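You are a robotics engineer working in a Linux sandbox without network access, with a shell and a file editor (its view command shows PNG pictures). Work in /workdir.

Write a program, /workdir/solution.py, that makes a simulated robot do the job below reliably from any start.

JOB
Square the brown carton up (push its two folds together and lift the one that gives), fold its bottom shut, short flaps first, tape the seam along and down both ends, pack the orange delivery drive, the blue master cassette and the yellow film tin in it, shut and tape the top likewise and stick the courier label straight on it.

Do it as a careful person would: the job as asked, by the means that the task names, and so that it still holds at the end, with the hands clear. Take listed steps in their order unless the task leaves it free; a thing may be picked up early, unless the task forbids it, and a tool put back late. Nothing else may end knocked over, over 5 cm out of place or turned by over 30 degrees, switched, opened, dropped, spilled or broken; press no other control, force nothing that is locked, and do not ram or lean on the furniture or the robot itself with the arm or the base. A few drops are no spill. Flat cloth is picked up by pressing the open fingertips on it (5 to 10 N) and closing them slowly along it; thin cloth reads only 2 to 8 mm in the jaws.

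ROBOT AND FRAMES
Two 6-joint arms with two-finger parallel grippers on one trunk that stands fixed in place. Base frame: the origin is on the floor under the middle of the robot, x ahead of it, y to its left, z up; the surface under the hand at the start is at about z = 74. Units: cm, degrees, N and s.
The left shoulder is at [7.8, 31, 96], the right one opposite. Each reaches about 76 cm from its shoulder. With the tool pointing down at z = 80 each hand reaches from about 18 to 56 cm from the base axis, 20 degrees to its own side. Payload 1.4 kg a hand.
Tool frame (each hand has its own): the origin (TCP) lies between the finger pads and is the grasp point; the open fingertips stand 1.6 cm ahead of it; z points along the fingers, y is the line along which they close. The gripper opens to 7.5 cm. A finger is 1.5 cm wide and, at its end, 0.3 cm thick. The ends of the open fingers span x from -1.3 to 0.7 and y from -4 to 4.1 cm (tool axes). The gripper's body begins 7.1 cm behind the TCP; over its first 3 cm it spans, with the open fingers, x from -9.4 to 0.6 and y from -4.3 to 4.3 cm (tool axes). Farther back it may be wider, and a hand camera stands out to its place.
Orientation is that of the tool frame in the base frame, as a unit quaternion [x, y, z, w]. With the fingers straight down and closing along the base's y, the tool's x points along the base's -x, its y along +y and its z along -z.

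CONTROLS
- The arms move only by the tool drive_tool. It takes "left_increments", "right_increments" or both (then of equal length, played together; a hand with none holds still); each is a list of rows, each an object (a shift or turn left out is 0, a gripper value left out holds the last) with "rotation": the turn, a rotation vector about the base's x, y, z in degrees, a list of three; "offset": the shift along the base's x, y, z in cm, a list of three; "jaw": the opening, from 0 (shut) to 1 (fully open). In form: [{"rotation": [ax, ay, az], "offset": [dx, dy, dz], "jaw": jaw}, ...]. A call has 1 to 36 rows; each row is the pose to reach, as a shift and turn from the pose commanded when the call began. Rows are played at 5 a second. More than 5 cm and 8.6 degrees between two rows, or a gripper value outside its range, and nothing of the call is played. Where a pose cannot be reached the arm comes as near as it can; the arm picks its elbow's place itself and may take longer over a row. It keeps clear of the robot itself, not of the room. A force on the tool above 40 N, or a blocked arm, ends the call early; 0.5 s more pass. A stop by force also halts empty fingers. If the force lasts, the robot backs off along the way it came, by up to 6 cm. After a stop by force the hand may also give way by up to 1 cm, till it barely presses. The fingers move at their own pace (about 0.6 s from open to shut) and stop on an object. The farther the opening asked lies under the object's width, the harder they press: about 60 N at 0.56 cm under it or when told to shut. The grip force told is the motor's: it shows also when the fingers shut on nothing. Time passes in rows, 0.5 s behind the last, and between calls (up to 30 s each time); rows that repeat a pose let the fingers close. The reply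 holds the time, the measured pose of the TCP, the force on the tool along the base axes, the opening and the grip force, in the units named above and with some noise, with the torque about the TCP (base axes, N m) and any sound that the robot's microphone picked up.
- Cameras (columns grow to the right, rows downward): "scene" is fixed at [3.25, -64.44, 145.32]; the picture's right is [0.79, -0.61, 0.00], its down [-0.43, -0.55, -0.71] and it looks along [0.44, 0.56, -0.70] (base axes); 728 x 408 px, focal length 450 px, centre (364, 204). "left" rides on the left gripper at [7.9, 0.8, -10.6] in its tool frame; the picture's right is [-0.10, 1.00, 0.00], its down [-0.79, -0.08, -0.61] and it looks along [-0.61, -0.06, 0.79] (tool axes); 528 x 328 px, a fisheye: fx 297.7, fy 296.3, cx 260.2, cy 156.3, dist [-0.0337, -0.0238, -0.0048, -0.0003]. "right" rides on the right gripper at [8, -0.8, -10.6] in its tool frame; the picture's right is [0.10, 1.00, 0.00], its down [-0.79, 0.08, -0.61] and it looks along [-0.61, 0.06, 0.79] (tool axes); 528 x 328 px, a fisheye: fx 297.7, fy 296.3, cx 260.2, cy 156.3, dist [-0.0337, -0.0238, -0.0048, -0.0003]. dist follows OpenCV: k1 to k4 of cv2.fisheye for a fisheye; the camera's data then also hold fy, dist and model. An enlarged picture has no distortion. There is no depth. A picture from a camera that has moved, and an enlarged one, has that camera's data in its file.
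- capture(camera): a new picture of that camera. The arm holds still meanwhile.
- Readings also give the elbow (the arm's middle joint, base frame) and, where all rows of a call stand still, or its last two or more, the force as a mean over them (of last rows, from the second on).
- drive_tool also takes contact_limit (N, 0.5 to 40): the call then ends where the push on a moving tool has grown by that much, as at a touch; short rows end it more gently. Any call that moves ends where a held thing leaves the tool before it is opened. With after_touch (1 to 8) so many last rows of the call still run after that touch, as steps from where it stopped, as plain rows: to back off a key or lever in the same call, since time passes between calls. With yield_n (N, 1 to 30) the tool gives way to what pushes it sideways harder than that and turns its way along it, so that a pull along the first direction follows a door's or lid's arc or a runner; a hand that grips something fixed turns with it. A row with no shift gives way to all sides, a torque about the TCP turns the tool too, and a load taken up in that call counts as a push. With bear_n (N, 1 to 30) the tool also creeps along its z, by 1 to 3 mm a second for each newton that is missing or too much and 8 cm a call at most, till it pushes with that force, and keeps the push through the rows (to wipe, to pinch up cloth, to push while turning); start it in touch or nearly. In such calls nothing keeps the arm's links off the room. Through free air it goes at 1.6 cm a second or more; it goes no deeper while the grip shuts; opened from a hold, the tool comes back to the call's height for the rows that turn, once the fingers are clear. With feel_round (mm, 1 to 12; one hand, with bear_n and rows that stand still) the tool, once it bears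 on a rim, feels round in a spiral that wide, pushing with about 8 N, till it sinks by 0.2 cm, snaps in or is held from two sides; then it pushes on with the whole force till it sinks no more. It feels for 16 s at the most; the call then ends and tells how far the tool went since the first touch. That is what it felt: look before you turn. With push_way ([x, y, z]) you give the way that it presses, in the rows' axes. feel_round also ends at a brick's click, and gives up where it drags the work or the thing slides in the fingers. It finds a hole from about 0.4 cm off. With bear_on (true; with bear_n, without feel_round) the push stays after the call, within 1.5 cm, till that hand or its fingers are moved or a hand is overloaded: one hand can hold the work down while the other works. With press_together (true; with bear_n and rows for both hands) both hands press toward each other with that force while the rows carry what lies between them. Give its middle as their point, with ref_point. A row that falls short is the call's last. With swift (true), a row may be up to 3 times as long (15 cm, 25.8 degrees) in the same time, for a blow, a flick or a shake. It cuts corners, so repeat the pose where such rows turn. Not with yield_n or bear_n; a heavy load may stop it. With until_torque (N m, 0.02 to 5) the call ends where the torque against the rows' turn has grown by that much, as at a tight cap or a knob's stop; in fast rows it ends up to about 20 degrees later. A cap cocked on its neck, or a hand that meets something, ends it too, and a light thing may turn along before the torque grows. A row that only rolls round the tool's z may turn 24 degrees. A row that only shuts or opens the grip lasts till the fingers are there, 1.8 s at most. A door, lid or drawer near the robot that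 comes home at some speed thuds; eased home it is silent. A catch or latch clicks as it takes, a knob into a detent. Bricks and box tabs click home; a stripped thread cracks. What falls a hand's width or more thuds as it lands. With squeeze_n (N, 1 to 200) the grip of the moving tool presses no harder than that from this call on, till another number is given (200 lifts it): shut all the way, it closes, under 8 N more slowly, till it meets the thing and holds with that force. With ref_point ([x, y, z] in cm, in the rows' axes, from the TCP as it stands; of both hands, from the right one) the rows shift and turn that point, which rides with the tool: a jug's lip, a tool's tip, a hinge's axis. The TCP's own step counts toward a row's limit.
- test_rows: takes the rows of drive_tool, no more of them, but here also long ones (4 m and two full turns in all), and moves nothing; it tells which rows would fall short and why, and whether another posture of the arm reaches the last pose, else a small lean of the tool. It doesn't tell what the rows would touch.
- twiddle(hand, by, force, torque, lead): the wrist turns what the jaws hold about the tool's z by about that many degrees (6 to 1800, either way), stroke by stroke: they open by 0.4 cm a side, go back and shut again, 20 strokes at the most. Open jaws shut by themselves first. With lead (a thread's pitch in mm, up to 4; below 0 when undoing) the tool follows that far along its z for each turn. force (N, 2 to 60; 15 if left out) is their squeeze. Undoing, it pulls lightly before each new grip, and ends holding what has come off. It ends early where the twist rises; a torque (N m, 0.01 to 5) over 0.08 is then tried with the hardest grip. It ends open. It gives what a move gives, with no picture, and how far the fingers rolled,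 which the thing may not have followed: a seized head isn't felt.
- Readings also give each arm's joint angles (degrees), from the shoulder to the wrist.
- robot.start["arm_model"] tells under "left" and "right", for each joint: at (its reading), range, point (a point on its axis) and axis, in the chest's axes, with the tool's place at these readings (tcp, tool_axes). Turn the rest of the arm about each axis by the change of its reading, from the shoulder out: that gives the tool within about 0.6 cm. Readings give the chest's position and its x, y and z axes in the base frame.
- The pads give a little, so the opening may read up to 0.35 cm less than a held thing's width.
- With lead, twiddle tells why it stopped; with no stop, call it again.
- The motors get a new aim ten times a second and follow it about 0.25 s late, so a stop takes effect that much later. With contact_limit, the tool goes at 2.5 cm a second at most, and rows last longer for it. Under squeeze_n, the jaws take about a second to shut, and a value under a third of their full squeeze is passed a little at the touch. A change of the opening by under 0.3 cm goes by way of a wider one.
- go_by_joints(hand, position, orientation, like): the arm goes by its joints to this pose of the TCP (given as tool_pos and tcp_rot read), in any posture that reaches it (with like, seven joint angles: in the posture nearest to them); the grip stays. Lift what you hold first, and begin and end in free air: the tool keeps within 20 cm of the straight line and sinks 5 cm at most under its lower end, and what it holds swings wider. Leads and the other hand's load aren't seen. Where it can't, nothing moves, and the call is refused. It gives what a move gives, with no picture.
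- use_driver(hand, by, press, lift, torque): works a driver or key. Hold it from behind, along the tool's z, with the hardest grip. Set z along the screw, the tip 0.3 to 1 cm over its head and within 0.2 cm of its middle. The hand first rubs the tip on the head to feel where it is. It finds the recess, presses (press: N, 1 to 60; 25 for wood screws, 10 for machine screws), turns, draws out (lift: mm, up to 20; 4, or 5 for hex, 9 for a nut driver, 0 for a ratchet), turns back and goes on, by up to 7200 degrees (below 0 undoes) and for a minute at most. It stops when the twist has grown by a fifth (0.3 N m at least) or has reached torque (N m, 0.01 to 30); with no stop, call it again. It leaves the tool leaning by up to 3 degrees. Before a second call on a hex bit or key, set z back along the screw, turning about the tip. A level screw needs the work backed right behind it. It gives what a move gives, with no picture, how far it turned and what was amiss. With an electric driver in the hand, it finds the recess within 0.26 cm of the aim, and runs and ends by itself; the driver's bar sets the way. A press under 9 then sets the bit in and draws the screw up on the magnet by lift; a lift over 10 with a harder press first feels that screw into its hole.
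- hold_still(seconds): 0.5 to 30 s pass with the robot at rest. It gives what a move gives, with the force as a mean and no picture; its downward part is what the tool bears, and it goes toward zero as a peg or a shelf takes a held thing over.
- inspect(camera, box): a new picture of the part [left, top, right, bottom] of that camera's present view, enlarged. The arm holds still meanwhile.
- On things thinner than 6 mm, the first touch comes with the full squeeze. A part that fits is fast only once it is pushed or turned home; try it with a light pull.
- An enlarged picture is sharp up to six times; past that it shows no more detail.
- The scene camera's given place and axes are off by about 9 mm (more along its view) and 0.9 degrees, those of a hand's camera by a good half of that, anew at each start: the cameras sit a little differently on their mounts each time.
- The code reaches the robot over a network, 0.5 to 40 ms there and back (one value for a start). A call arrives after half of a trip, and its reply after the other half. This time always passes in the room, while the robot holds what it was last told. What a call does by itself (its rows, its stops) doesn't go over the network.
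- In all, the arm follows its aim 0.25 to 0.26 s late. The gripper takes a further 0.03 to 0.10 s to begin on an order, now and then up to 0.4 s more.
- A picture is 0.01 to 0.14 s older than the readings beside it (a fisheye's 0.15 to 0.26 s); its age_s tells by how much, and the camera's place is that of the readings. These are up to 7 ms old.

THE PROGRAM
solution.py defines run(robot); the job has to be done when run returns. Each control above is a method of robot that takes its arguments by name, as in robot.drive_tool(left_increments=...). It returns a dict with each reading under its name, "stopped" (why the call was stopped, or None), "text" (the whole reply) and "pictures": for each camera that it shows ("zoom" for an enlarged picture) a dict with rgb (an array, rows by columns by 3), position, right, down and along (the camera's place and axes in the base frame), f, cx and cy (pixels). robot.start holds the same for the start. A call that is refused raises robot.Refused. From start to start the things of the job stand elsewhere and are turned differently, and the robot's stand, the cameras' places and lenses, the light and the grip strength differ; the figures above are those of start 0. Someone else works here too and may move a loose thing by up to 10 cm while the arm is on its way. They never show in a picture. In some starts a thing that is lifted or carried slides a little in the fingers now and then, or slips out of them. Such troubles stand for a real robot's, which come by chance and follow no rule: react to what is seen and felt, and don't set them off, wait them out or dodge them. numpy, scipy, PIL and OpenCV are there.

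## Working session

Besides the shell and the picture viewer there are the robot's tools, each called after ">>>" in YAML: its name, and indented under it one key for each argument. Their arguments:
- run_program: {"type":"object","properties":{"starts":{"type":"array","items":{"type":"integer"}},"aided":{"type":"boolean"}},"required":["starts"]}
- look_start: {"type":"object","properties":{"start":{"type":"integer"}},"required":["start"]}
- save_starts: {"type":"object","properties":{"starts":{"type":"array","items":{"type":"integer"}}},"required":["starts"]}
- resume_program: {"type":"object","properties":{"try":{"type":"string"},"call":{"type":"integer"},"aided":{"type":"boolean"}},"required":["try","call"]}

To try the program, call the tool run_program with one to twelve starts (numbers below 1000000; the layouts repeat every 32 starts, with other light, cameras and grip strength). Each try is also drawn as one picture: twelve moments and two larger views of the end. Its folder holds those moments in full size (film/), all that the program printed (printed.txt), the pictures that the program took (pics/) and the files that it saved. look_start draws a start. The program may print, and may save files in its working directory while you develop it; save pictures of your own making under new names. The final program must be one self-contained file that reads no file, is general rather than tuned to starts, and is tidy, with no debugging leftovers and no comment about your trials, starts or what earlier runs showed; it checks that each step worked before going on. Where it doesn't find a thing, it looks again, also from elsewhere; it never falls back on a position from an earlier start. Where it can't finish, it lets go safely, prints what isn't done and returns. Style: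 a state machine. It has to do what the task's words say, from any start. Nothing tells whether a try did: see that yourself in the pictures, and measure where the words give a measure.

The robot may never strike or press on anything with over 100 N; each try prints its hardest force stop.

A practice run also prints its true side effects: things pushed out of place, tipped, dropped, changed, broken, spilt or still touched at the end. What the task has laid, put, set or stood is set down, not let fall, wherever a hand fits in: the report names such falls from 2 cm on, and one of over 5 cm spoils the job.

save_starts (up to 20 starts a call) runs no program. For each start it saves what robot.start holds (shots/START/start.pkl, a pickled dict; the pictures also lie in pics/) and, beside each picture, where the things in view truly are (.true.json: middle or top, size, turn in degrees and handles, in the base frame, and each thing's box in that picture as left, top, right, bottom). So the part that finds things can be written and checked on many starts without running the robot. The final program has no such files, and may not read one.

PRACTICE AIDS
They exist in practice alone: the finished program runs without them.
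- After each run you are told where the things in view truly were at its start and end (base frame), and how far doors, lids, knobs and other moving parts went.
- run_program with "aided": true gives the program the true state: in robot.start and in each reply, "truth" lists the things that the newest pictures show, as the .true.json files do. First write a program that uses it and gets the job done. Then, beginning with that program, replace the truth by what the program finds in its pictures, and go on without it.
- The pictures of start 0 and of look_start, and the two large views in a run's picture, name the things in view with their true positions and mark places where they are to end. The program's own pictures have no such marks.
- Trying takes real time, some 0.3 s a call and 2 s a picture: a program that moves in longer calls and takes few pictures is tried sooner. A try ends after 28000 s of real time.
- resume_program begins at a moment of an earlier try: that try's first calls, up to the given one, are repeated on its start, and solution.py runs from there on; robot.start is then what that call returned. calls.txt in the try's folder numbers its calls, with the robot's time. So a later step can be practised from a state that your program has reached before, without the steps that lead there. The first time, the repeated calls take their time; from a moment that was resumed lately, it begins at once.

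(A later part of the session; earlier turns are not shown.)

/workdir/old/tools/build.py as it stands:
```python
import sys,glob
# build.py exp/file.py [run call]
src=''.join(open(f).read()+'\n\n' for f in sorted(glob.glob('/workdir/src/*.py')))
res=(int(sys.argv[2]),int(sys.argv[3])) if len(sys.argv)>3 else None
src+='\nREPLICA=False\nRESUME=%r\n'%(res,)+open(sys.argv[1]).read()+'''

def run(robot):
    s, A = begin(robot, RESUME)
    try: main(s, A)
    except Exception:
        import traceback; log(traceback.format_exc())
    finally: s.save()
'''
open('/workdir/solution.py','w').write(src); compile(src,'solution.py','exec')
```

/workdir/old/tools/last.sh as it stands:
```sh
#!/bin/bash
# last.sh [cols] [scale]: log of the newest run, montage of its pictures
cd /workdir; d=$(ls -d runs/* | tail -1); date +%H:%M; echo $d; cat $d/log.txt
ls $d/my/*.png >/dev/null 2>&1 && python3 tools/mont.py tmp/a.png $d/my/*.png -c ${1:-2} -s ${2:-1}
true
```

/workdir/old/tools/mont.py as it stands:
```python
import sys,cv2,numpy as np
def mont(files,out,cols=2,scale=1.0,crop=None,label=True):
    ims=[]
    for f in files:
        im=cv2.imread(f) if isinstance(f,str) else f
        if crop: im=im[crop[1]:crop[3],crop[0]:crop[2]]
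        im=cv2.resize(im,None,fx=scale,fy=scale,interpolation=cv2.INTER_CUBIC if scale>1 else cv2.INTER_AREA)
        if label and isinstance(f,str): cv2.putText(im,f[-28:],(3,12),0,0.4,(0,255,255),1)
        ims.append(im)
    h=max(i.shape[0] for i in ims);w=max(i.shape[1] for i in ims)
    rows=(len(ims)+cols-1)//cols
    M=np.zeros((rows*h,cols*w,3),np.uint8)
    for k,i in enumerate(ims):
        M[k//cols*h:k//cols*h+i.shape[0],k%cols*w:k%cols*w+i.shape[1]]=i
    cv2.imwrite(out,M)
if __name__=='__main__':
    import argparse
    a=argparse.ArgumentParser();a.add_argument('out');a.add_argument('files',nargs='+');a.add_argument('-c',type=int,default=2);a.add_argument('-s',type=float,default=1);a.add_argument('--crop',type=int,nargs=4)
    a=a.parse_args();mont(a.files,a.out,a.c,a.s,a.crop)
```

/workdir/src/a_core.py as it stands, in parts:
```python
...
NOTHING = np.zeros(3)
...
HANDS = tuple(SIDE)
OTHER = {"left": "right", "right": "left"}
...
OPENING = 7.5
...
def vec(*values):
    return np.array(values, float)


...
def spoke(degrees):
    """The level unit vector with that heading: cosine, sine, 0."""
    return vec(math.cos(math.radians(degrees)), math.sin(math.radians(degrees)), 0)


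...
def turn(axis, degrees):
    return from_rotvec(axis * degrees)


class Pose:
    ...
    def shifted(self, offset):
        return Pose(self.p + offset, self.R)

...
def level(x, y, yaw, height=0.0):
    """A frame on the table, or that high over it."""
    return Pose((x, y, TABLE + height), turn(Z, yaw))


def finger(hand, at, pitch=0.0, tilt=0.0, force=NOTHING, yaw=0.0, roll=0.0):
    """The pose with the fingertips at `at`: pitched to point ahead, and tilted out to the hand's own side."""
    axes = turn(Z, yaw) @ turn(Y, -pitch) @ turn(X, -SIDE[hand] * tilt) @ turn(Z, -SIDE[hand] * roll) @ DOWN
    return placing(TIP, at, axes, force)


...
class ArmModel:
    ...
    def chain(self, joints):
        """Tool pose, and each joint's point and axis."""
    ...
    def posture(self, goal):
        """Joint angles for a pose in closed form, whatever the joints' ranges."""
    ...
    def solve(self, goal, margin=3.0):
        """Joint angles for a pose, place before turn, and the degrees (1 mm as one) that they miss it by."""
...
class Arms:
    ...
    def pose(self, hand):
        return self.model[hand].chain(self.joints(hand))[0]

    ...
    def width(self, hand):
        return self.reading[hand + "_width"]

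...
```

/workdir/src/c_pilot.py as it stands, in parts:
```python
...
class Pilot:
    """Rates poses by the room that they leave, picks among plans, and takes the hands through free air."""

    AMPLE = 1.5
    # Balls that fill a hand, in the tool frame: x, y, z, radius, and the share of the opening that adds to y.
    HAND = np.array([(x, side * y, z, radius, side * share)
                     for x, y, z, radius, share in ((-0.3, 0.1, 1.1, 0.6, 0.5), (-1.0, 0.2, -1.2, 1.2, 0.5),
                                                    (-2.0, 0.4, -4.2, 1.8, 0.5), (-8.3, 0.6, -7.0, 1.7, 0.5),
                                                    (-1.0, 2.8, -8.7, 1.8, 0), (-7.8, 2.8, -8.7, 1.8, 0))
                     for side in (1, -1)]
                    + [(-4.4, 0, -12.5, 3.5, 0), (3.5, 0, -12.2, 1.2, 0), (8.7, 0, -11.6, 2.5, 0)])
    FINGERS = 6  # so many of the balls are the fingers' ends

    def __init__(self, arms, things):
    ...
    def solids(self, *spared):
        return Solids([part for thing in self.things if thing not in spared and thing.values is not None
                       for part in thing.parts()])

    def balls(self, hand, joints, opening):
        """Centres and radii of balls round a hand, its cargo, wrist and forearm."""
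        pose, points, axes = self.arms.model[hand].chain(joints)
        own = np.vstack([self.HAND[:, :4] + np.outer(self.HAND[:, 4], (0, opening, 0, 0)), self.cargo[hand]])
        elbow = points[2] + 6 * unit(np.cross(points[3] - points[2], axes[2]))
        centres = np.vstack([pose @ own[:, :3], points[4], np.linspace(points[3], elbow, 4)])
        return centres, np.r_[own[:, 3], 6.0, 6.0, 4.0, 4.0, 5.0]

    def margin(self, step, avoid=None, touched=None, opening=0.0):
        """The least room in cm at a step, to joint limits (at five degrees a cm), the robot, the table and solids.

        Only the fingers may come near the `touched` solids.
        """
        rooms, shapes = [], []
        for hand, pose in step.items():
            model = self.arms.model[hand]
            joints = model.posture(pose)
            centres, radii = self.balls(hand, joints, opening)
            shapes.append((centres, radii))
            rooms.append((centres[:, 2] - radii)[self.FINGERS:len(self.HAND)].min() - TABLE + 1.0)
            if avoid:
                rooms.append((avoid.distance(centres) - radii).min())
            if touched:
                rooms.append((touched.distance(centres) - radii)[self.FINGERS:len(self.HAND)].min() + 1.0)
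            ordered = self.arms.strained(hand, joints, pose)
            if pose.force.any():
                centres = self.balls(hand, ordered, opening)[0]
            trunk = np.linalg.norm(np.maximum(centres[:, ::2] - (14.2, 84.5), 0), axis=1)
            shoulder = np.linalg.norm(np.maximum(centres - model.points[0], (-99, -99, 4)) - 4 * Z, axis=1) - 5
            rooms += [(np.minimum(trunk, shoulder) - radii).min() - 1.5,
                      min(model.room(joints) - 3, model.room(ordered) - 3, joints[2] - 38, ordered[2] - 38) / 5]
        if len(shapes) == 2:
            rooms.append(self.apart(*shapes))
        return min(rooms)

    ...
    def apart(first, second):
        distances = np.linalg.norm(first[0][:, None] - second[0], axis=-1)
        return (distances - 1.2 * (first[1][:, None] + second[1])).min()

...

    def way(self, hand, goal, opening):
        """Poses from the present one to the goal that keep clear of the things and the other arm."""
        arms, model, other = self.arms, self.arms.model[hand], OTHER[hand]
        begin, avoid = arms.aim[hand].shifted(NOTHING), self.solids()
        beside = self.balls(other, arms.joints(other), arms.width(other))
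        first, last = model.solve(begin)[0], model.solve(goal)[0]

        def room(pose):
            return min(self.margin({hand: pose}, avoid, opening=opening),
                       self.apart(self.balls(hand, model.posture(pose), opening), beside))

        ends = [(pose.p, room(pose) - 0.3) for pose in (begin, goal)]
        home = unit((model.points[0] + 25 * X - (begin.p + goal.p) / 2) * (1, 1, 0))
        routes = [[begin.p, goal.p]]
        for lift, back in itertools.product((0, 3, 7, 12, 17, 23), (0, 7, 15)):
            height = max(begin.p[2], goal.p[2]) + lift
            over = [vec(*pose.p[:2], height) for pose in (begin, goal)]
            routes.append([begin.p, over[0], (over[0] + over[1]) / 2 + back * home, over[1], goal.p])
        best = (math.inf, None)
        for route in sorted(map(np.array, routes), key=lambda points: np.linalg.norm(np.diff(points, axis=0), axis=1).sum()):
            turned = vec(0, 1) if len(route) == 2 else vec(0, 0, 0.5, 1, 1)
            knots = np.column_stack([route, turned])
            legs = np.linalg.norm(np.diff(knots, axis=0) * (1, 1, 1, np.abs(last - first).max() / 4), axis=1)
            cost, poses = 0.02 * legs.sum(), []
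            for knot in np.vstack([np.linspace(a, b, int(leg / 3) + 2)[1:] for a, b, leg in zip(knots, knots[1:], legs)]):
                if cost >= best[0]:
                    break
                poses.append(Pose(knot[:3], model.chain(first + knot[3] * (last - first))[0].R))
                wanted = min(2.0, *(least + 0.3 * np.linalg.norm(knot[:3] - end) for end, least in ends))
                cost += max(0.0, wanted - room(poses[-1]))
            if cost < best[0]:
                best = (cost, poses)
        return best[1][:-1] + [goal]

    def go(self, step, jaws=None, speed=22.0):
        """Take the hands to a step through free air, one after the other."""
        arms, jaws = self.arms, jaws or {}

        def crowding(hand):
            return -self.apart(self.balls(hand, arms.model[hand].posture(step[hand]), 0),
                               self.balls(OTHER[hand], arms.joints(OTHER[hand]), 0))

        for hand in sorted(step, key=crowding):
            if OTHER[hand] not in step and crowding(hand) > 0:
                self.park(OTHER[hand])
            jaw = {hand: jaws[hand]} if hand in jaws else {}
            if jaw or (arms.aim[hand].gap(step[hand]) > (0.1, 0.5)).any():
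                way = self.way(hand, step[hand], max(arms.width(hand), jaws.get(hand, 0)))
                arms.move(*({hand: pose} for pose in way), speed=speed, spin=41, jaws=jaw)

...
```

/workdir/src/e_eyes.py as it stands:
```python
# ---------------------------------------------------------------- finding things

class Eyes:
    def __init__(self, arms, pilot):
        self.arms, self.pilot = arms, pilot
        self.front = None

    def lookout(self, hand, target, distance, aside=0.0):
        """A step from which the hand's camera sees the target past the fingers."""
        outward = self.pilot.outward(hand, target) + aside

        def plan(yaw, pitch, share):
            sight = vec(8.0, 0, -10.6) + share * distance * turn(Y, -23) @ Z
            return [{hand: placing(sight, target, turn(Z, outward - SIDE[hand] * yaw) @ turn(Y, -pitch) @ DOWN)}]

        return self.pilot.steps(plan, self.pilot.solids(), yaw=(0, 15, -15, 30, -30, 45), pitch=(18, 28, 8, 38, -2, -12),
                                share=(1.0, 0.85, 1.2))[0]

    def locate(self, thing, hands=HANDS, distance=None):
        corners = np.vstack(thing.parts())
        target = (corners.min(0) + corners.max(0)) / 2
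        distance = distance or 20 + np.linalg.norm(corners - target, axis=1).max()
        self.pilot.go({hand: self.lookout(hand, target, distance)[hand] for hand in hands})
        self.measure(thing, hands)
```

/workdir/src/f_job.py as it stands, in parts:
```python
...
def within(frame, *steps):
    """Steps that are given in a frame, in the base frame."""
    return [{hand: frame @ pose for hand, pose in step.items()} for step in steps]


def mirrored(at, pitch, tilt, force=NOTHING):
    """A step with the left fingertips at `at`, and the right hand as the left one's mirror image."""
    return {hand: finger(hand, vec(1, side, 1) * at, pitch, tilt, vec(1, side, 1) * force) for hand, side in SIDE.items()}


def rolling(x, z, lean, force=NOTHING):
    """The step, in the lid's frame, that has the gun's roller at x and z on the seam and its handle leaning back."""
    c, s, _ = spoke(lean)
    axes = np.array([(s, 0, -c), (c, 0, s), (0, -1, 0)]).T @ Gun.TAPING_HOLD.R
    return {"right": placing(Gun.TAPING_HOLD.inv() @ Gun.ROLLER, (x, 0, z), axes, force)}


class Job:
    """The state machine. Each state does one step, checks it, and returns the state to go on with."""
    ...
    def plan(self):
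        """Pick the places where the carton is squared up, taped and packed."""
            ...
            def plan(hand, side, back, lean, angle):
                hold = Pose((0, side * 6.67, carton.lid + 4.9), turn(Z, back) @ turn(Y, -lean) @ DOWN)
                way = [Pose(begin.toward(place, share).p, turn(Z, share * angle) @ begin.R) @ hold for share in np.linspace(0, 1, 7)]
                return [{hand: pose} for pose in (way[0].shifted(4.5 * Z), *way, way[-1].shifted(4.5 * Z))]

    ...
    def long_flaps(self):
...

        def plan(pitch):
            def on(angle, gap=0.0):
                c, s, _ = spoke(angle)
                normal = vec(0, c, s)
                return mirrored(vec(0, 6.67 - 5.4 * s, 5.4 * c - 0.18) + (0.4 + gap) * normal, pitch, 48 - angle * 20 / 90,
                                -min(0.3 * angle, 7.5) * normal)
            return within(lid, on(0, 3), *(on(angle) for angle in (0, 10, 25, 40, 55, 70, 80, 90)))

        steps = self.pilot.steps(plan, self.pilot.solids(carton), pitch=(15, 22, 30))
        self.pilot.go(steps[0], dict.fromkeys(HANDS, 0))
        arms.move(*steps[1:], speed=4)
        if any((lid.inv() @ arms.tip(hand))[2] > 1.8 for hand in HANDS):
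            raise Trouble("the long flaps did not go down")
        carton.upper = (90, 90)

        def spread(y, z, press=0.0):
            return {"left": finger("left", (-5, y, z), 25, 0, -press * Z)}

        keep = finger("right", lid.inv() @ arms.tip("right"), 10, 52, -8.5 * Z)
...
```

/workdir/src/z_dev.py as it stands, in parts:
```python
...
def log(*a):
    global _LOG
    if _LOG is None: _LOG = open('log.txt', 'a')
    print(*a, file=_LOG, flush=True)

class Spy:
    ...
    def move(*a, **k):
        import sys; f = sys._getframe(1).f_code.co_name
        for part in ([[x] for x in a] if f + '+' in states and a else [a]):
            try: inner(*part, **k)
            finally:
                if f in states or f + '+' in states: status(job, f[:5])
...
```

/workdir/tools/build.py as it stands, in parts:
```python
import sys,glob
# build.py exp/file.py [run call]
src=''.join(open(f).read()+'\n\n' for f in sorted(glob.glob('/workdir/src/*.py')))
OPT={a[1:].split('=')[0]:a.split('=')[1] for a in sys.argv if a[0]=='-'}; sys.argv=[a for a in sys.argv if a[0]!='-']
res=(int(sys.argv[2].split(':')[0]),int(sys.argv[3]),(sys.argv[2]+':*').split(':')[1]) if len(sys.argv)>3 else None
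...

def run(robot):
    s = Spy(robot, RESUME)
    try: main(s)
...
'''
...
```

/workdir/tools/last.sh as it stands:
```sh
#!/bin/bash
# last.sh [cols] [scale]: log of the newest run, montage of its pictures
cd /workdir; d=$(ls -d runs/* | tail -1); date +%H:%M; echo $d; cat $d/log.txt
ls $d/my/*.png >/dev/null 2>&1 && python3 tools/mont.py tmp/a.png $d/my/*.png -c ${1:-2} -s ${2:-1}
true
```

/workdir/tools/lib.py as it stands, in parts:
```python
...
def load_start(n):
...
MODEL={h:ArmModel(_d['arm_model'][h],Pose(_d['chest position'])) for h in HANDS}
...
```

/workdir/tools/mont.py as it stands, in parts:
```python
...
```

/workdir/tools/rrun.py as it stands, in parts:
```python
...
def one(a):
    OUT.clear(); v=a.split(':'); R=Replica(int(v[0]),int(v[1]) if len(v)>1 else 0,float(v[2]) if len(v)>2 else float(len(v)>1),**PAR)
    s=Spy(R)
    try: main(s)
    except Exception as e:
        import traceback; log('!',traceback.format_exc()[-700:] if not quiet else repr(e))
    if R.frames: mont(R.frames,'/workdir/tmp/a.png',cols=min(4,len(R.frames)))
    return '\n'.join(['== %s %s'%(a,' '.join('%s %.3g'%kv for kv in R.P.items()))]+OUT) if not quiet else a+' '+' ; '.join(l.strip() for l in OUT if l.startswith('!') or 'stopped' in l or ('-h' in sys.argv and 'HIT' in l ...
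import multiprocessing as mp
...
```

>>> resume_program:
  try: "046_start2"
  call: 49
  aided: true

```text
start 2: the program ran to its end; ended at 130 s after 37 calls; force stops 0; side effects: none; picture: runs/050_start2/film.png
truly, at the start (base frame, cm): brown carton middle [39.4, -21.0, 74.2], turned -83.0 degrees; orange delivery drive middle [31.7, -2.7, 75.0], turned -84.0 degrees; brown carton inside top [35.2, -21.5, 80.8], turned -83.0 degrees; blue master cassette middle [40.3, -2.5, 74.8], turned -101.0 degrees; yellow film tin middle [49.2, -4.3, 75.0], turned 149.0 degrees; courier label middle [57.5, 8.2, 81.5], turned -79.0 degrees; brown carton left bottom flap middle [31.3, -18.4, 74.8], turned to 0.0 degrees (shut 90.0, open 0.0); brown carton front bottom flap middle [31.3, -22.0, 74.2], turned to 0.0 degrees (shut 90.0, open 0.0); brown carton left wall middle [39.0, -17.5, 74.8], turned to 2.0 degrees (shut 90.0, open 0.0); brown carton back bottom flap middle [32.8, -34.9, 75.0], turned to 0.0 degrees (shut 90.0, open 0.0); brown carton left top flap middle [46.7, -16.6, 74.8], turned to 0.0 degrees (shut 90.0, open 0.0); brown carton back wall middle [40.9, -33.9, 75.0], turned to 178.0 degrees (shut 90.0, open 0.0); brown carton front top flap middle [47.5, -20.1, 74.2], turned to 0.0 degrees (shut 90.0, open 0.0); yellow t-shirt middle [47.8, 46.3, 77.2], its own corners (two of the hem, then the upper outer ends) [[45.4, 43.6, 74.1], [46.4, 49.4, 74.1], [44.9, 55.4, 74.1], [52.4, 41.6, 74.1]], the middle of its top edge [49.0, 48.0, 79.8], 20% lying open; brown carton back top flap middle [49.0, -33.0, 75.0], turned to 0.0 degrees (shut 90.0, open 0.0); carton leaflet middle [71.7, -25.0, 87.3], turned -88.0 degrees
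truly, at the end (base frame, cm): brown carton middle [37.3, -15.8, 85.4], turned -89.0 degrees; orange delivery drive middle [31.4, 28.3, 75.0], turned -61.0 degrees; blue master cassette middle [41.5, 30.1, 74.8], turned -55.0 degrees; yellow film tin middle [49.7, 32.4, 75.0], turned -170.0 degrees; courier label middle [57.5, 8.2, 81.5], turned -79.0 degrees; brown carton front bottom flap middle [37.2, -15.8, 93.5], turned to -1.4 degrees (shut 90.0, open 0.0); brown carton right bottom flap middle [44.2, -23.1, 88.7], turned to 110.2 degrees (shut 90.0, open 0.0); brown carton left bottom flap middle [43.7, -9.0, 88.7], turned to 109.4 degrees (shut 90.0, open 0.0); brown carton back bottom flap middle [50.7, -16.3, 93.5], turned to -1.4 degrees (shut 90.0, open 0.0); brown carton left wall middle [43.8, -5.9, 85.4], turned to 86.8 degrees (shut 90.0, open 0.0); brown carton right wall middle [44.1, -26.2, 85.4], turned to 86.8 degrees (shut 90.0, open 0.0); brown carton back wall middle [50.6, -16.3, 85.4], turned to 93.2 degrees (shut 90.0, open 0.0); brown carton front top flap middle [37.3, -15.8, 77.3], turned to 0.4 degrees (shut 90.0, open 0.0); brown carton right top flap middle [44.1, -26.2, 77.7], turned to -0.0 degrees (shut 90.0, open 0.0); brown carton left top flap middle [43.8, -5.9, 77.7], turned to 1.4 degrees (shut 90.0, open 0.0); brown carton back top flap middle [50.6, -16.3, 77.3], turned to 1.0 degrees (shut 90.0, open 0.0)
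truly, parts that move: brown carton left bottom flap turns from 90 (shut) to 0 (open) degrees: 0 at the start, 0 to 160.2 on the way, 109.4 at the end; brown carton front bottom flap turns from 90 (shut) to 0 (open) degrees: 0 at the start, -2.8 to 0.8 on the way, -1.4 at the end; brown carton left wall turns from 90 (shut) to 0 (open) degrees: 2 at the start, 2 to 96.5 on the way, 86.8 at the end; brown carton back bottom flap turns from 90 (shut) to 0 (open) degrees: 0 at the start, -2.3 to 1.3 on the way, -1.4 at the end; brown carton left top flap turns from 90 (shut) to 0 (open) degrees: 0 at the start, 0 to 1.5 on the way, 1.4 at the end; brown carton back wall turns from 90 (shut) to 0 (open) degrees: 178 at the start, 83.5 to 178 on the way, 93.2 at the end; brown carton front top flap turns from 90 (shut) to 0 (open) degrees: 0 at the start, 0 to 1.4 on the way, 0.4 at the end; brown carton back top flap turns from 90 (shut) to 0 (open) degrees: 0 at the start, 0 to 3.3 on the way, 1 at the end
```

```bash
cd /workdir && tools/last.sh 2 1 | tail -n +9
```

```text
#58 t91 stand L[10.0,-0.9,-8.0] F-1,-0,-0 w0.0| R[-9.8,3.3,-7.9] F3,-0,0 w0.0|  box 41.9,-3.5,80.9 y-2 r-1 p90 th93 bot 4/5/0/1 top 1/0/0/0
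#59 t92 stand L[9.8,-0.9,-8.0] F-2,1,-1 w0.0| R[-9.7,3.2,-8.0] F2,-0,-0 w0.0|  box 42.0,-3.5,80.9 y-2 r-0 p90 th93 bot 4/6/0/1 top 1/0/0/0
#60 t95 stand L[9.8,-0.9,-8.2] F-3,1,-0 w0.0| R[-9.7,3.3,-7.8] F2,0,-1 w0.0|  box 43.4,-7.6,83.5 y-5 r-0 p104 th93 bot 4/6/0/1 top 1/0/0/0
#61 t97 stand L[9.7,-1.0,-8.4] F-2,1,-1 w0.0| R[-9.7,3.3,-7.8] F2,-1,-1 w0.0|  box 44.7,-11.3,85.8 y-5 r0 p122 th93 bot 4/6/0/1 top 1/0/0/0
#62 t99 stand L[9.7,-1.6,-8.6] F-2,1,-1 w0.0| R[-9.7,3.3,-7.7] F2,-1,-1 w0.0|  box 44.2,-14.2,87.3 y-4 r-0 p145 th93 bot 4/6/0/1 top 1/0/0/0
#63 t101 stand L[10.0,2.7,3.6] F-3,-1,0 w0.0| R[-9.3,-2.6,3.8] F2,0,1 w0.0|  box 41.5,-16.2,88.2 y-3 r-2 p176 th92 bot 5/6/0/1 top 1/0/0/0
#64 t102 stand L[10.1,2.5,3.5] F-2,-0,1 w0.0| R[-9.3,-2.7,3.8] F3,0,-0 w0.0|  box 43.2,-16.4,86.4 y-2 r-3 p177 th91 bot 5/6/0/1 top 1/0/0/0
#65 t104 stand L[9.8,2.2,3.9] F-3,-1,-1 w0.0| R[-9.4,-3.1,3.3] F4,1,-1 w0.0|  box 44.3,-16.3,85.4 y-2 r0 p180 th92 bot 6/8/0/1 top 1/0/0/1
#66 t105 stand L[9.0,2.0,3.8] F-6,-2,-4 w0.0| R[-8.3,-3.0,3.0] F5,1,-2 w0.0|  box 44.4,-16.4,85.4 y-2 r0 p180 th94 bot 14/25/0/1 top 1/0/0/2
#67 t106 stand L[8.2,1.9,3.6] F-6,-2,-6 w0.0| R[-7.4,-3.0,2.4] F5,0,-4 w0.0|  box 44.5,-16.6,85.4 y-2 r0 p180 th95 bot 25/43/-1/0 top 1/0/0/2
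#68 t107 stand L[7.3,1.7,3.0] F-5,-2,-7 w0.0| R[-7.0,-2.9,1.8] F5,-0,-6 w0.0|  box 44.5,-16.6,85.4 y-2 r0 p-180 th95 bot 43/52/-2/-1 top 1/0/0/3
#69 t108 stand L[6.7,1.6,2.1] F-3,-1,-8 w0.0| R[-6.7,-3.0,1.1] F4,-1,-7 w0.0|  box 44.6,-16.5,85.4 y-1 r-0 p-180 th94 bot 61/66/-2/-1 top 1/0/0/3
#70 t110 stand L[15.1,0.8,4.5] F1,0,1 w0.0| R[-14.4,-3.1,5.1] F0,-0,-1 w0.0|  box 44.0,-16.5,85.4 y1 r-0 p180 th82 bot 28/36/-1/-2 top 1/0/0/1
#74 t113 == stand_up cpu1 L[12.6,8.9,11.0] F1,0,2 w0.0| R[-2.4,7.4,10.1] F-0,-0,-1 w0.0|  box 44.0,-16.5,85.4 y1 r-0 p-180 th82 bot 28/36/-1/-2 top 1/0/1/1
#77 t120 short L[7.0,1.8,-4.2] F2,0,-3 w0.0| R[-5.6,2.1,-3.4] F-2,-0,-4 w0.0|  box 44.0,-16.9,85.4 y0 r-0 p180 th86 bot 154/125/-1/-1 top 1/0/1/1?
#78 t121 short L[7.6,1.7,-4.7] F4,-1,-5 w0.0| R[-6.2,2.2,-3.4] F-2,-0,-4 w0.0|  box 44.0,-16.1,85.4 y1 r0 p180 th86 bot 160/129/-1/-1 top 1/0/1/0
#79 t122 short L[5.5,1.7,-3.8] F1,0,-1 w0.0| R[-6.2,2.2,-3.4] F-2,-0,-4 w0.0|  box 44.0,-16.1,85.4 y1 r0 p180 th86 bot 141/129/-1/-1 top 1/0/0/0
#80 t124 short L[5.9,1.7,-3.8] F1,0,-0 w0.0| R[-7.9,2.0,-5.1] F-4,-1,-5 w0.0|  box 44.0,-16.8,85.4 y2 r0 p-180 th85 bot 143/156/-1/-1 top 1/0/0/0
#81 t125 short L[5.9,1.7,-3.8] F1,0,-0 w0.0| R[-5.6,2.3,-4.0] F-0,1,2 w0.0|  box 44.0,-16.8,85.4 y2 r0 p-180 th85 bot 143/143/-1/-1 top 1/0/0/0
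#82 t127 short L[6.6,1.4,10.2] F0,0,-0 w0.0| R[-7.6,1.4,10.1] F0,-0,0 w0.0|  box 44.0,-16.1,85.4 y1 r0 p180 th87 bot 109/110/-1/-1 top 1/0/0/1
#86 t130 == short_flaps cpu0 L[11.6,9.4,11.0] F-0,-0,0 w0.0| R[-3.3,8.0,9.4] F-0,0,0 w0.0|  box 44.0,-16.1,85.4 y1 r0 p180 th87 bot 109/110/-1/-1 top 1/0/0/1
```

```bash
cd /workdir && python3 tools/build.py exp/a1.py 50:2 86 -u=turn_over -t=long_flaps,roll,tape,turn_over -v=long_flaps,lay_gun_down,turn_over; python3 tools/rrun.py exp/r1.py 2 | tail -n +10
```

```text
#43 t86 == short_flaps cpu2 L[13.2,8.9,11.1] F-0,-0,0 w-0.1| R[-1.7,8.7,9.5] F-0,-0,-0 w-0.1|  box 44.2,-16.2,85.4 y5 r-0 p-180 th87 bot 87/88/0/0
  #54 stopped: force stop left q[27. 64. 21. 65. 45.  4.]
! o(steps[0], dict.fromkeys(HANDS, 0))
    ~~~~~~~~~~~~~^^^^^^^^^^^^^^^^^^^^^^^^^^^^^^^^^^^
  File "/workdir/src/c_pilot.py", line 132, in go
    arms.move(*({hand: pose} for pose in way), speed=speed, spin=41, jaws=jaw)
    ~~~~~~~~~^^^^^^^^^^^^^^^^^^^^^^^^^^^^^^^^^^^^^^^^^^^^^^^^^^^^^^^^^^^^^^^^^
  File "/workdir/src/z_dev.py", line 149, in move
    try: inner(*part, **k)
         ~~~~~^^^^^^^^^^^^
  File "/workdir/src/a_core.py", line 245, in move
    self.play(chunk, jaws, options)
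    ~~~~~~~~~^^^^^^^^^^^^^^^^^^^^^^
  File "/workdir/src/a_core.py", line 261, in play
    raise Trouble(self.reading["stopped"] or "a pose was out of reach")
Trouble: force stop left q[27. 64. 21. 65. 45.  4.]
```

```bash
cd /workdir && python3 - <<'E'
f='src/c_pilot.py'; s=open(f).read()
a=s.index("    def way(self"); b=s.index("    def go(self")
s=s[:a]+'''    def way(self, hand, goal, opening):
        """Poses from the present one to the goal that keep clear of the things and the other arm."""
        arms, model, other = self.arms, self.arms.model[hand], OTHER[hand]
        begin, avoid = arms.aim[hand].shifted(NOTHING), self.solids()
        beside = self.balls(other, arms.joints(other), arms.width(other))

        def room(pose):
            return min(self.margin({hand: pose}, avoid, opening=opening),
                       self.apart(self.balls(hand, model.posture(pose), opening), beside))

        def ladder(pose):
            rungs = np.array([model.solve(pose.shifted(3 * k * Z), 6.0 if k else 3.0)[0] for k in range(10)])
            rungs[1:, 2] = np.maximum(rungs[1:, 2], self.ELBOW + 8)
            return rungs

        ends = [(pose.p, room(pose) - 0.3) for pose in (begin, goal)]
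        ups, downs, rise = ladder(begin), ladder(goal), round((goal.p[2] - begin.p[2]) / 3)
        routes = []
        for up, down in {(0, 0), (1, 1), (3, 0), (0, 3), *((k + max(rise, 0), k + max(-rise, 0)) for k in (0, 1, 2, 4, 6))}:
            first, last = ups[:up + 1], downs[:down + 1][::-1]
            for shoulder, elbow in ((0, 0), (-15, 0), (-25, 22)):
                middle = (first[-1] + last[0]) / 2 + (0, shoulder, elbow, 0, 0, 0)
                routes.append(np.vstack([first, middle, last]))
        best = (math.inf, None)
        for knots in sorted(routes, key=lambda knots: np.abs(np.diff(knots, axis=0)).max(1).sum()):
            legs = np.abs(np.diff(knots, axis=0)).max(1)
            cost, poses = 0.01 * legs.sum(), []
            for joints in np.vstack([np.linspace(a, b, int(leg / 5) + 2)[1:] for a, b, leg in zip(knots, knots[1:], legs)]):
                if cost >= best[0]:
                    break
                poses.append(model.chain(joints)[0])
                wanted = min(2.0, *(least + 0.3 * np.linalg.norm(poses[-1].p - end) for end, least in ends))
                cost += max(0.0, wanted - room(poses[-1])) ** 2
            if cost < best[0]:
                best = (cost, poses)
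        return best[1][:-1] + [goal]

'''+s[b:]
s=s.replace("joints[2] - 38, ordered[2] - 38","min(joints[2], ordered[2]) - self.ELBOW").replace("    AMPLE = 1.5\n","    AMPLE = 1.5\n    ELBOW = 38.0  # with the elbow bent less than this, the force reading is wild\n")
open(f,'w').write(s)
f='src/e_eyes.py'; s=open(f).read()
s=s.replace("turn(Y, -23)","turn(Y, -28)").replace("distance or 20 +","distance or 23 +").replace("for hand in hands})","for hand in hands}, dict.fromkeys(hands, OPENING))").replace("pitch=(18, 28, 8, 38, -2, -12)","pitch=(15, 25, 5, 35, -5, -15)")
open(f,'w').write(s)
E
python3 tools/rrun.py exp/r1.py 2 7 | grep -v "survey\|plan\|clear" | cut -c1-230
```

```text
== 2 mu 1.15 tor 0.001 fr 1.15 crease 1.02 mass 0.07 mut 0.425
  flat 41.0,-4.0 tape 45.0,-16.0 -33 pack 38.0,7.0 55
   ['32,31', '50,31', '42,32']
#16 t28 == lay_out cpu2  box 41.2,-11.9,74.6 y-0 r0 p90 th2
#25 t49 == square_up cpu3  box 41.5,-9.0,79.8 y-2 r-0 p90 th57
#33 t73 == stand_up cpu3 L[16.1,9.1,11.6] F0,0,0 w7.5| R[-2.7,10.8,10.6] F-0,-0,-1 w7.5|  box 43.9,-15.8,85.4 y8 r0 p-180 th77 bot 22/10/-2/0
#43 t89 == short_flaps cpu2 L[16.3,10.6,11.2] F-0,-0,0 w7.5| R[-2.4,11.6,10.1] F-0,-0,-1 w7.5|  box 44.2,-16.2,85.4 y6 r-0 p-180 th87 bot 88/88/0/0
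  #54 stopped: force stop left q[29. 62. 22. 65. 48.  6.]
! o(steps[0], dict.fromkeys(HANDS, 0))
    ~~~~~~~~~~~~~^^^^^^^^^^^^^^^^^^^^^^^^^^^^^^^^^^^
  File "/workdir/src/c_pilot.py", line 136, in go
    arms.move(*({hand: pose} for pose in way), speed=speed, spin=41, jaws=jaw)
    ~~~~~~~~~^^^^^^^^^^^^^^^^^^^^^^^^^^^^^^^^^^^^^^^^^^^^^^^^^^^^^^^^^^^^^^^^^
  File "/workdir/src/z_dev.py", line 149, in move
    try: inner(*part, **k)
         ~~~~~^^^^^^^^^^^^
  File "/workdir/src/a_core.py", line 245, in move
    self.play(chunk, jaws, options)
    ~~~~~~~~~^^^^^^^^^^^^^^^^^^^^^^
  File "/workdir/src/a_core.py", line 261, in play
    raise Trouble(self.reading["stopped"] or "a pose was out of reach")
Trouble: force stop left q[29. 62. 22. 65. 48.  6.]

== 7 mu 1.15 tor 0.001 fr 1.15 crease 1.02 mass 0.07 mut 0.425
  flat 41.0,-6.0 tape 45.0,-10.0 -33 pack 38.0,7.0 55
   ['50,36', '50,25', '37,42']
#16 t22 == lay_out cpu2  box 40.9,-11.9,74.6 y-0 r0 p90 th2
#25 t43 == square_up cpu3  box 41.2,-9.0,79.8 y-2 r-0 p90 th57
#33 t67 == stand_up cpu3 L[15.8,9.4,11.7] F0,0,-0 w7.5| R[-3.7,11.4,10.5] F-0,-0,-1 w7.5|  box 44.5,-9.1,85.4 y14 r0 p-180 th79 bot 31/0/-3/0
#43 t83 == short_flaps cpu2 L[16.2,10.3,11.3] F0,0,0 w7.5| R[-2.9,11.9,10.0] F-0,-0,-1 w7.5|  box 45.1,-9.1,85.4 y13 r-0 p-180 th87 bot 86/88/0/0
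  #54 stopped: force stop left q[23. 63. 19. 74. 45. -4.]
! o(steps[0], dict.fromkeys(HANDS, 0))
    ~~~~~~~~~~~~~^^^^^^^^^^^^^^^^^^^^^^^^^^^^^^^^^^^
  File "/workdir/src/c_pilot.py", line 136, in go
    arms.move(*({hand: pose} for pose in way), speed=speed, spin=41, jaws=jaw)
    ~~~~~~~~~^^^^^^^^^^^^^^^^^^^^^^^^^^^^^^^^^^^^^^^^^^^^^^^^^^^^^^^^^^^^^^^^^
  File "/workdir/src/z_dev.py", line 149, in move
    try: inner(*part, **k)
         ~~~~~^^^^^^^^^^^^
  File "/workdir/src/a_core.py", line 245, in move
    self.play(chunk, jaws, options)
    ~~~~~~~~~^^^^^^^^^^^^^^^^^^^^^^
  File "/workdir/src/a_core.py", line 261, in play
    raise Trouble(self.reading["stopped"] or "a pose was out of reach")
Trouble: force stop left q[23. 63. 19. 74. 45. -4.]
```

```bash
cd /workdir && python3 - <<'E'
f='src/f_job.py'; s=open(f).read()
a=s.index("        def plan(pitch):\n            def on(angle, gap=0.0):"); b=s.index("        self.pilot.go(steps[0], dict.fromkeys(HANDS, 0))\n        arms.move(*steps[1:], speed=4)")
s=s[:a]+'''        def plan(last, **first):
            def on(angle, gap=0.0):
                c, s, _ = spoke(angle)
                normal = vec(0, c, s)
                at = vec(0, 6.67 - 5.4 * s, 5.4 * c - 0.18) + (0.4 + gap) * normal
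                return {hand: mirrored(at, np.interp(angle, (0, 90), (first[hand], last)), 48 - angle * 20 / 90,
                                       -min(0.3 * angle, 7.5) * normal)[hand] for hand in HANDS}
            return within(lid, on(0, 2.5), *(on(angle) for angle in (0, 10, 25, 40, 55, 70, 80, 90)))

        steps = self.pilot.steps(plan, self.pilot.solids(carton), last=(18, 28), left=(30, 40, 50, 60), right=(18, 30, 42, 5))
'''+s[b:]
open(f,'w').write(s)
f='src/z_dev.py'; s=open(f).read()
s+='''
_choose = Pilot.choose
def _logged_choose(self, plan, *a, **k):
    import sys; choice, room = _choose(self, plan, *a, **k)
    if room < float(OPT.get('room', 0)): log('  ROOM %.1f' % room, plan.__qualname__.replace('.<locals>', '')[4:], {n: v if isinstance(v, str) else np.round(v).tolist() for n, v in choice.items()})
    return choice, room
Pilot.choose = _logged_choose
OPT = {}
'''
open(f,'w').write(s)
f='tools/rrun.py'; s=open(f).read()
s=s.replace("'HIT' in l)","'HIT' in l) or 'ROOM' in l").replace("traceback.format_exc()[-700:] if not quiet else repr(e)","repr(e),['%s:%d'%(f.name,f.lineno) for f in traceback.extract_tb(sys.exc_info()[2])[3:]]")
open(f,'w').write(s)
E
python3 tools/rrun.py exp/r1.py 2 7 | grep -v "survey\|= plan\|clear" | cut -c1-230
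```

```text
== 2 mu 1.15 tor 0.001 fr 1.15 crease 1.02 mass 0.07 mut 0.425
  flat 41.0,-4.0 tape 45.0,-16.0 -33 pack 38.0,7.0 55
   ['32,31', '50,31', '42,32']
#16 t28 == lay_out cpu2  box 41.2,-11.9,74.6 y-0 r0 p90 th2
#25 t49 == square_up cpu3  box 41.5,-9.0,79.8 y-2 r-0 p90 th57
#33 t73 == stand_up cpu3 L[16.1,9.1,11.6] F0,0,0 w7.5| R[-2.7,10.8,10.6] F-0,-0,-1 w7.5|  box 43.9,-15.8,85.4 y8 r0 p-180 th77 bot 22/10/-2/0
#43 t89 == short_flaps cpu2 L[16.3,10.6,11.2] F-0,-0,0 w7.5| R[-2.4,11.6,10.1] F-0,-0,-1 w7.5|  box 44.2,-16.2,85.4 y6 r-0 p-180 th87 bot 88/88/0/0
  ROOM -1.5 long_flaps.plan {'last': 28, 'left': 40, 'right': 18}
  #56 stopped: force stop left q[40. 66. 19. 64. 66.  8.]
! Trouble('force stop left q[40. 66. 19. 64. 66.  8.]') ['long_flaps:341', 'move:149', 'move:245', 'play:261']
== 7 mu 1.15 tor 0.001 fr 1.15 crease 1.02 mass 0.07 mut 0.425
  flat 41.0,-6.0 tape 45.0,-10.0 -33 pack 38.0,7.0 55
   ['50,36', '50,25', '37,42']
#16 t22 == lay_out cpu2  box 40.9,-11.9,74.6 y-0 r0 p90 th2
#25 t43 == square_up cpu3  box 41.2,-9.0,79.8 y-2 r-0 p90 th57
#33 t67 == stand_up cpu3 L[15.8,9.4,11.7] F0,0,-0 w7.5| R[-3.7,11.4,10.5] F-0,-0,-1 w7.5|  box 44.5,-9.1,85.4 y14 r0 p-180 th79 bot 31/0/-3/0
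#43 t83 == short_flaps cpu2 L[16.2,10.3,11.3] F0,0,0 w7.5| R[-2.9,11.9,10.0] F-0,-0,-1 w7.5|  box 45.1,-9.1,85.4 y13 r-0 p-180 th87 bot 86/88/0/0
  ROOM -1.6 swing.plan {'hand': 'right', 'side': -1, 'back': 180, 'lean': 0, 'angle': 44.0}
  #56 stopped: force stop left q[33. 63. 19. 74. 63. -3.]
! Trouble('force stop left q[33. 63. 19. 74. 63. -3.]') ['long_flaps:341', 'move:149', 'move:245', 'play:261']
```

```bash
cd /workdir && python3 - <<'E'
f='src/f_job.py'; s=open(f).read()
a=s.index("        def plan(last, **first):"); b=s.index("        self.pilot.go(steps[0], dict.fromkeys(HANDS, 0))\n        arms.move(*steps[1:], speed=4)")
s=s[:a]+'''        def plan(hand, pitch, tilt, x):
            def on(angle, gap=0.0):
                c, s, _ = spoke(angle)
                normal = vec(0, c, s)
                at = vec(x, 6.67 - 5.4 * s, 5.4 * c - 0.18) + (0.4 + gap) * normal
                return {hand: mirrored(at, pitch, tilt - angle * 20 / 90, -min(0.3 * angle, 7.5) * normal)[hand]}
            return within(lid, on(0, 2.5), *(on(angle) for angle in (0, 10, 25, 40, 55, 70, 80, 90)))

        steps = self.pilot.pair(plan, self.pilot.solids(carton), pitch=(15, 25, 35, 45, 55), tilt=(48,), x=(0, -2, -4))
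'''+s[b:]
open(f,'w').write(s)
f='src/c_pilot.py'; s=open(f).read()
s=s.replace("    def way(self",'''    def pair(self, plan, *rooms, **ranges):
        """Steps for both hands together, each with the values that suit it."""
        left, right = (self.steps(plan, *rooms, hand=[hand], **ranges) for hand in HANDS)
        return [{**a, **b} for a, b in zip(left, right)]

    def way(self''')
open(f,'w').write(s)
E
cat > tmp/t.py <<'E'
exec(open('/workdir/tools/lib.py').read())
d,T=load_start(7)
class R: start=d
job=Job(R); P=job.pilot; OPT['room']=-99
# left hand feasibility map: min pitch (in arm plane) for tip at r,z with a downward push
M=MODEL['left']
for z,F in ((96,0),(90.5,8),(90.5,20),(84,8),(84,20)):
    o=[]
    for r in (40,45,50,55,58,61,64,67):
        ok=[p for p in range(-20,85,5) if P.margin({'left':finger('left',vec(6,30,z)+r*spoke(-40),p,0,-F*Z,-40)})>0]
        o.append('r%d:%s'%(r,'%d..%d'%(ok[0],ok[-1]) if ok else '-'))
    print(z,F,*o)
keys=[rolling(11.6, 0, 5, -4 * X), rolling(14, -4.6, 5), rolling(9,1.4,10,-7*Z),rolling(-9,1.4,50,-7*Z), rolling(-11.6, -5.5, 56, 4 * X), rolling(-16, -4, 33)]
for yaw in (-20,-33,-45,-60):
    print('yaw',yaw,'y=',list(range(-20,21,4)))
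    for x in (36,39,42,45,48,51):
        print(x,' '.join('%4.1f'%min(P.margin(s) for h in (16.4,10.1) for s in within(level(x,y,yaw,h),*keys)) for y in range(-20,21,4)))
E
python3 tmp/t.py
```

```text
96 0 r40:10..80 r45:15..80 r50:20..80 r55:30..80 r58:35..80 r61:45..80 r64:50..80 r67:55..80
90.5 8 r40:0..80 r45:5..80 r50:15..80 r55:25..80 r58:30..80 r61:40..80 r64:45..80 r67:50..80
90.5 20 r40:0..55 r45:5..80 r50:15..80 r55:25..80 r58:30..80 r61:40..80 r64:45..80 r67:50..80
84 8 r40:-5..75 r45:0..75 r50:10..80 r55:20..80 r58:30..80 r61:35..80 r64:40..80 r67:50..80
84 20 r40:-5..40 r45:0..75 r50:10..80 r55:20..80 r58:30..80 r61:35..80 r64:40..80 r67:50..80
yaw -20 y= [-20, -16, -12, -8, -4, 0, 4, 8, 12, 16, 20]
36 -4.3 -1.2  2.5  3.8  4.2  4.2  4.1  4.1  2.8 -0.1 -3.7
39 -2.6 -0.0  1.7  3.2  4.1  4.1  3.6  2.0 -0.7 -3.7 -3.7
42 -3.9 -1.6  1.2  2.4  2.3  1.6  0.2 -3.1 -3.7 -3.7 -3.7
45 -5.0 -3.7 -3.7 -2.5 -2.9 -3.7 -3.7 -3.7 -3.7 -3.7 -3.7
48 -5.0 -3.7 -3.7 -3.7 -3.7 -3.7 -3.7 -3.7 -3.7 -3.7 -3.7
51 -4.3 -3.7 -3.7 -3.7 -3.7 -3.7 -3.7 -3.7 -3.7 -3.7 -3.7
yaw -33 y= [-20, -16, -12, -8, -4, 0, 4, 8, 12, 16, 20]
36  0.9  2.4  2.7  3.0  3.2  3.4  3.5  3.6  3.7 -0.9 -3.7
39  1.7  3.4  3.6  3.8  3.9  4.0  4.1  4.1  4.1 -0.2 -3.7
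42  1.7  3.3  4.2  4.2  4.1  4.1  4.1  3.8  1.8 -1.7 -3.7
45  1.4  3.0  4.3  4.4  4.3  3.6  2.6  0.8 -3.2 -3.7 -3.7
48 -2.1  0.2  1.1  1.4  1.1  0.2 -1.9 -3.7 -3.7 -3.7 -3.7
51 -3.7 -3.7 -3.7 -3.7 -3.7 -3.7 -3.7 -3.7 -3.7 -3.7 -3.7
yaw -45 y= [-20, -16, -12, -8, -4, 0, 4, 8, 12, 16, 20]
36  2.0  2.1  2.2  2.3  2.4  2.4  2.5 -1.4 -3.7 -3.7 -3.7
39  2.7  2.8  2.8  2.8  2.9  2.9  2.9  0.2 -3.7 -3.7 -3.7
42  3.6  3.5  3.5  3.5  3.4  3.4  3.4  0.7 -3.7 -3.7 -3.7
45  4.6  4.4  4.3  4.2  4.1  4.0  3.9  0.6 -3.7 -3.7 -3.7
48  4.3  5.1  5.1  4.9  4.7  4.6  3.6  0.0 -3.7 -3.7 -3.7
51  1.4  2.4  3.0  3.0  2.7  1.8  0.3 -3.1 -3.7 -3.7 -3.7
yaw -60 y= [-20, -16, -12, -8, -4, 0, 4, 8, 12, 16, 20]
36  1.8  1.8  1.8  1.8  0.5 -3.7 -3.7 -3.7 -3.7 -3.7 -3.7
39  2.1  2.1  2.0  2.0  2.0 -3.7 -3.7 -3.7 -3.7 -3.7 -3.7
42  2.6  2.5  2.4  2.3  2.2 -3.7 -3.7 -3.7 -3.7 -3.7 -3.7
45  3.3  3.0  2.9  2.7  2.6 -3.7 -3.7 -3.7 -3.7 -3.7 -3.7
48  4.0  3.6  3.4  3.2  3.0 -3.7 -3.7 -3.7 -3.7 -3.7 -3.7
51  4.6  4.3  4.0  3.7  2.5 -3.7 -3.7 -3.7 -3.7 -3.7 -3.7
```

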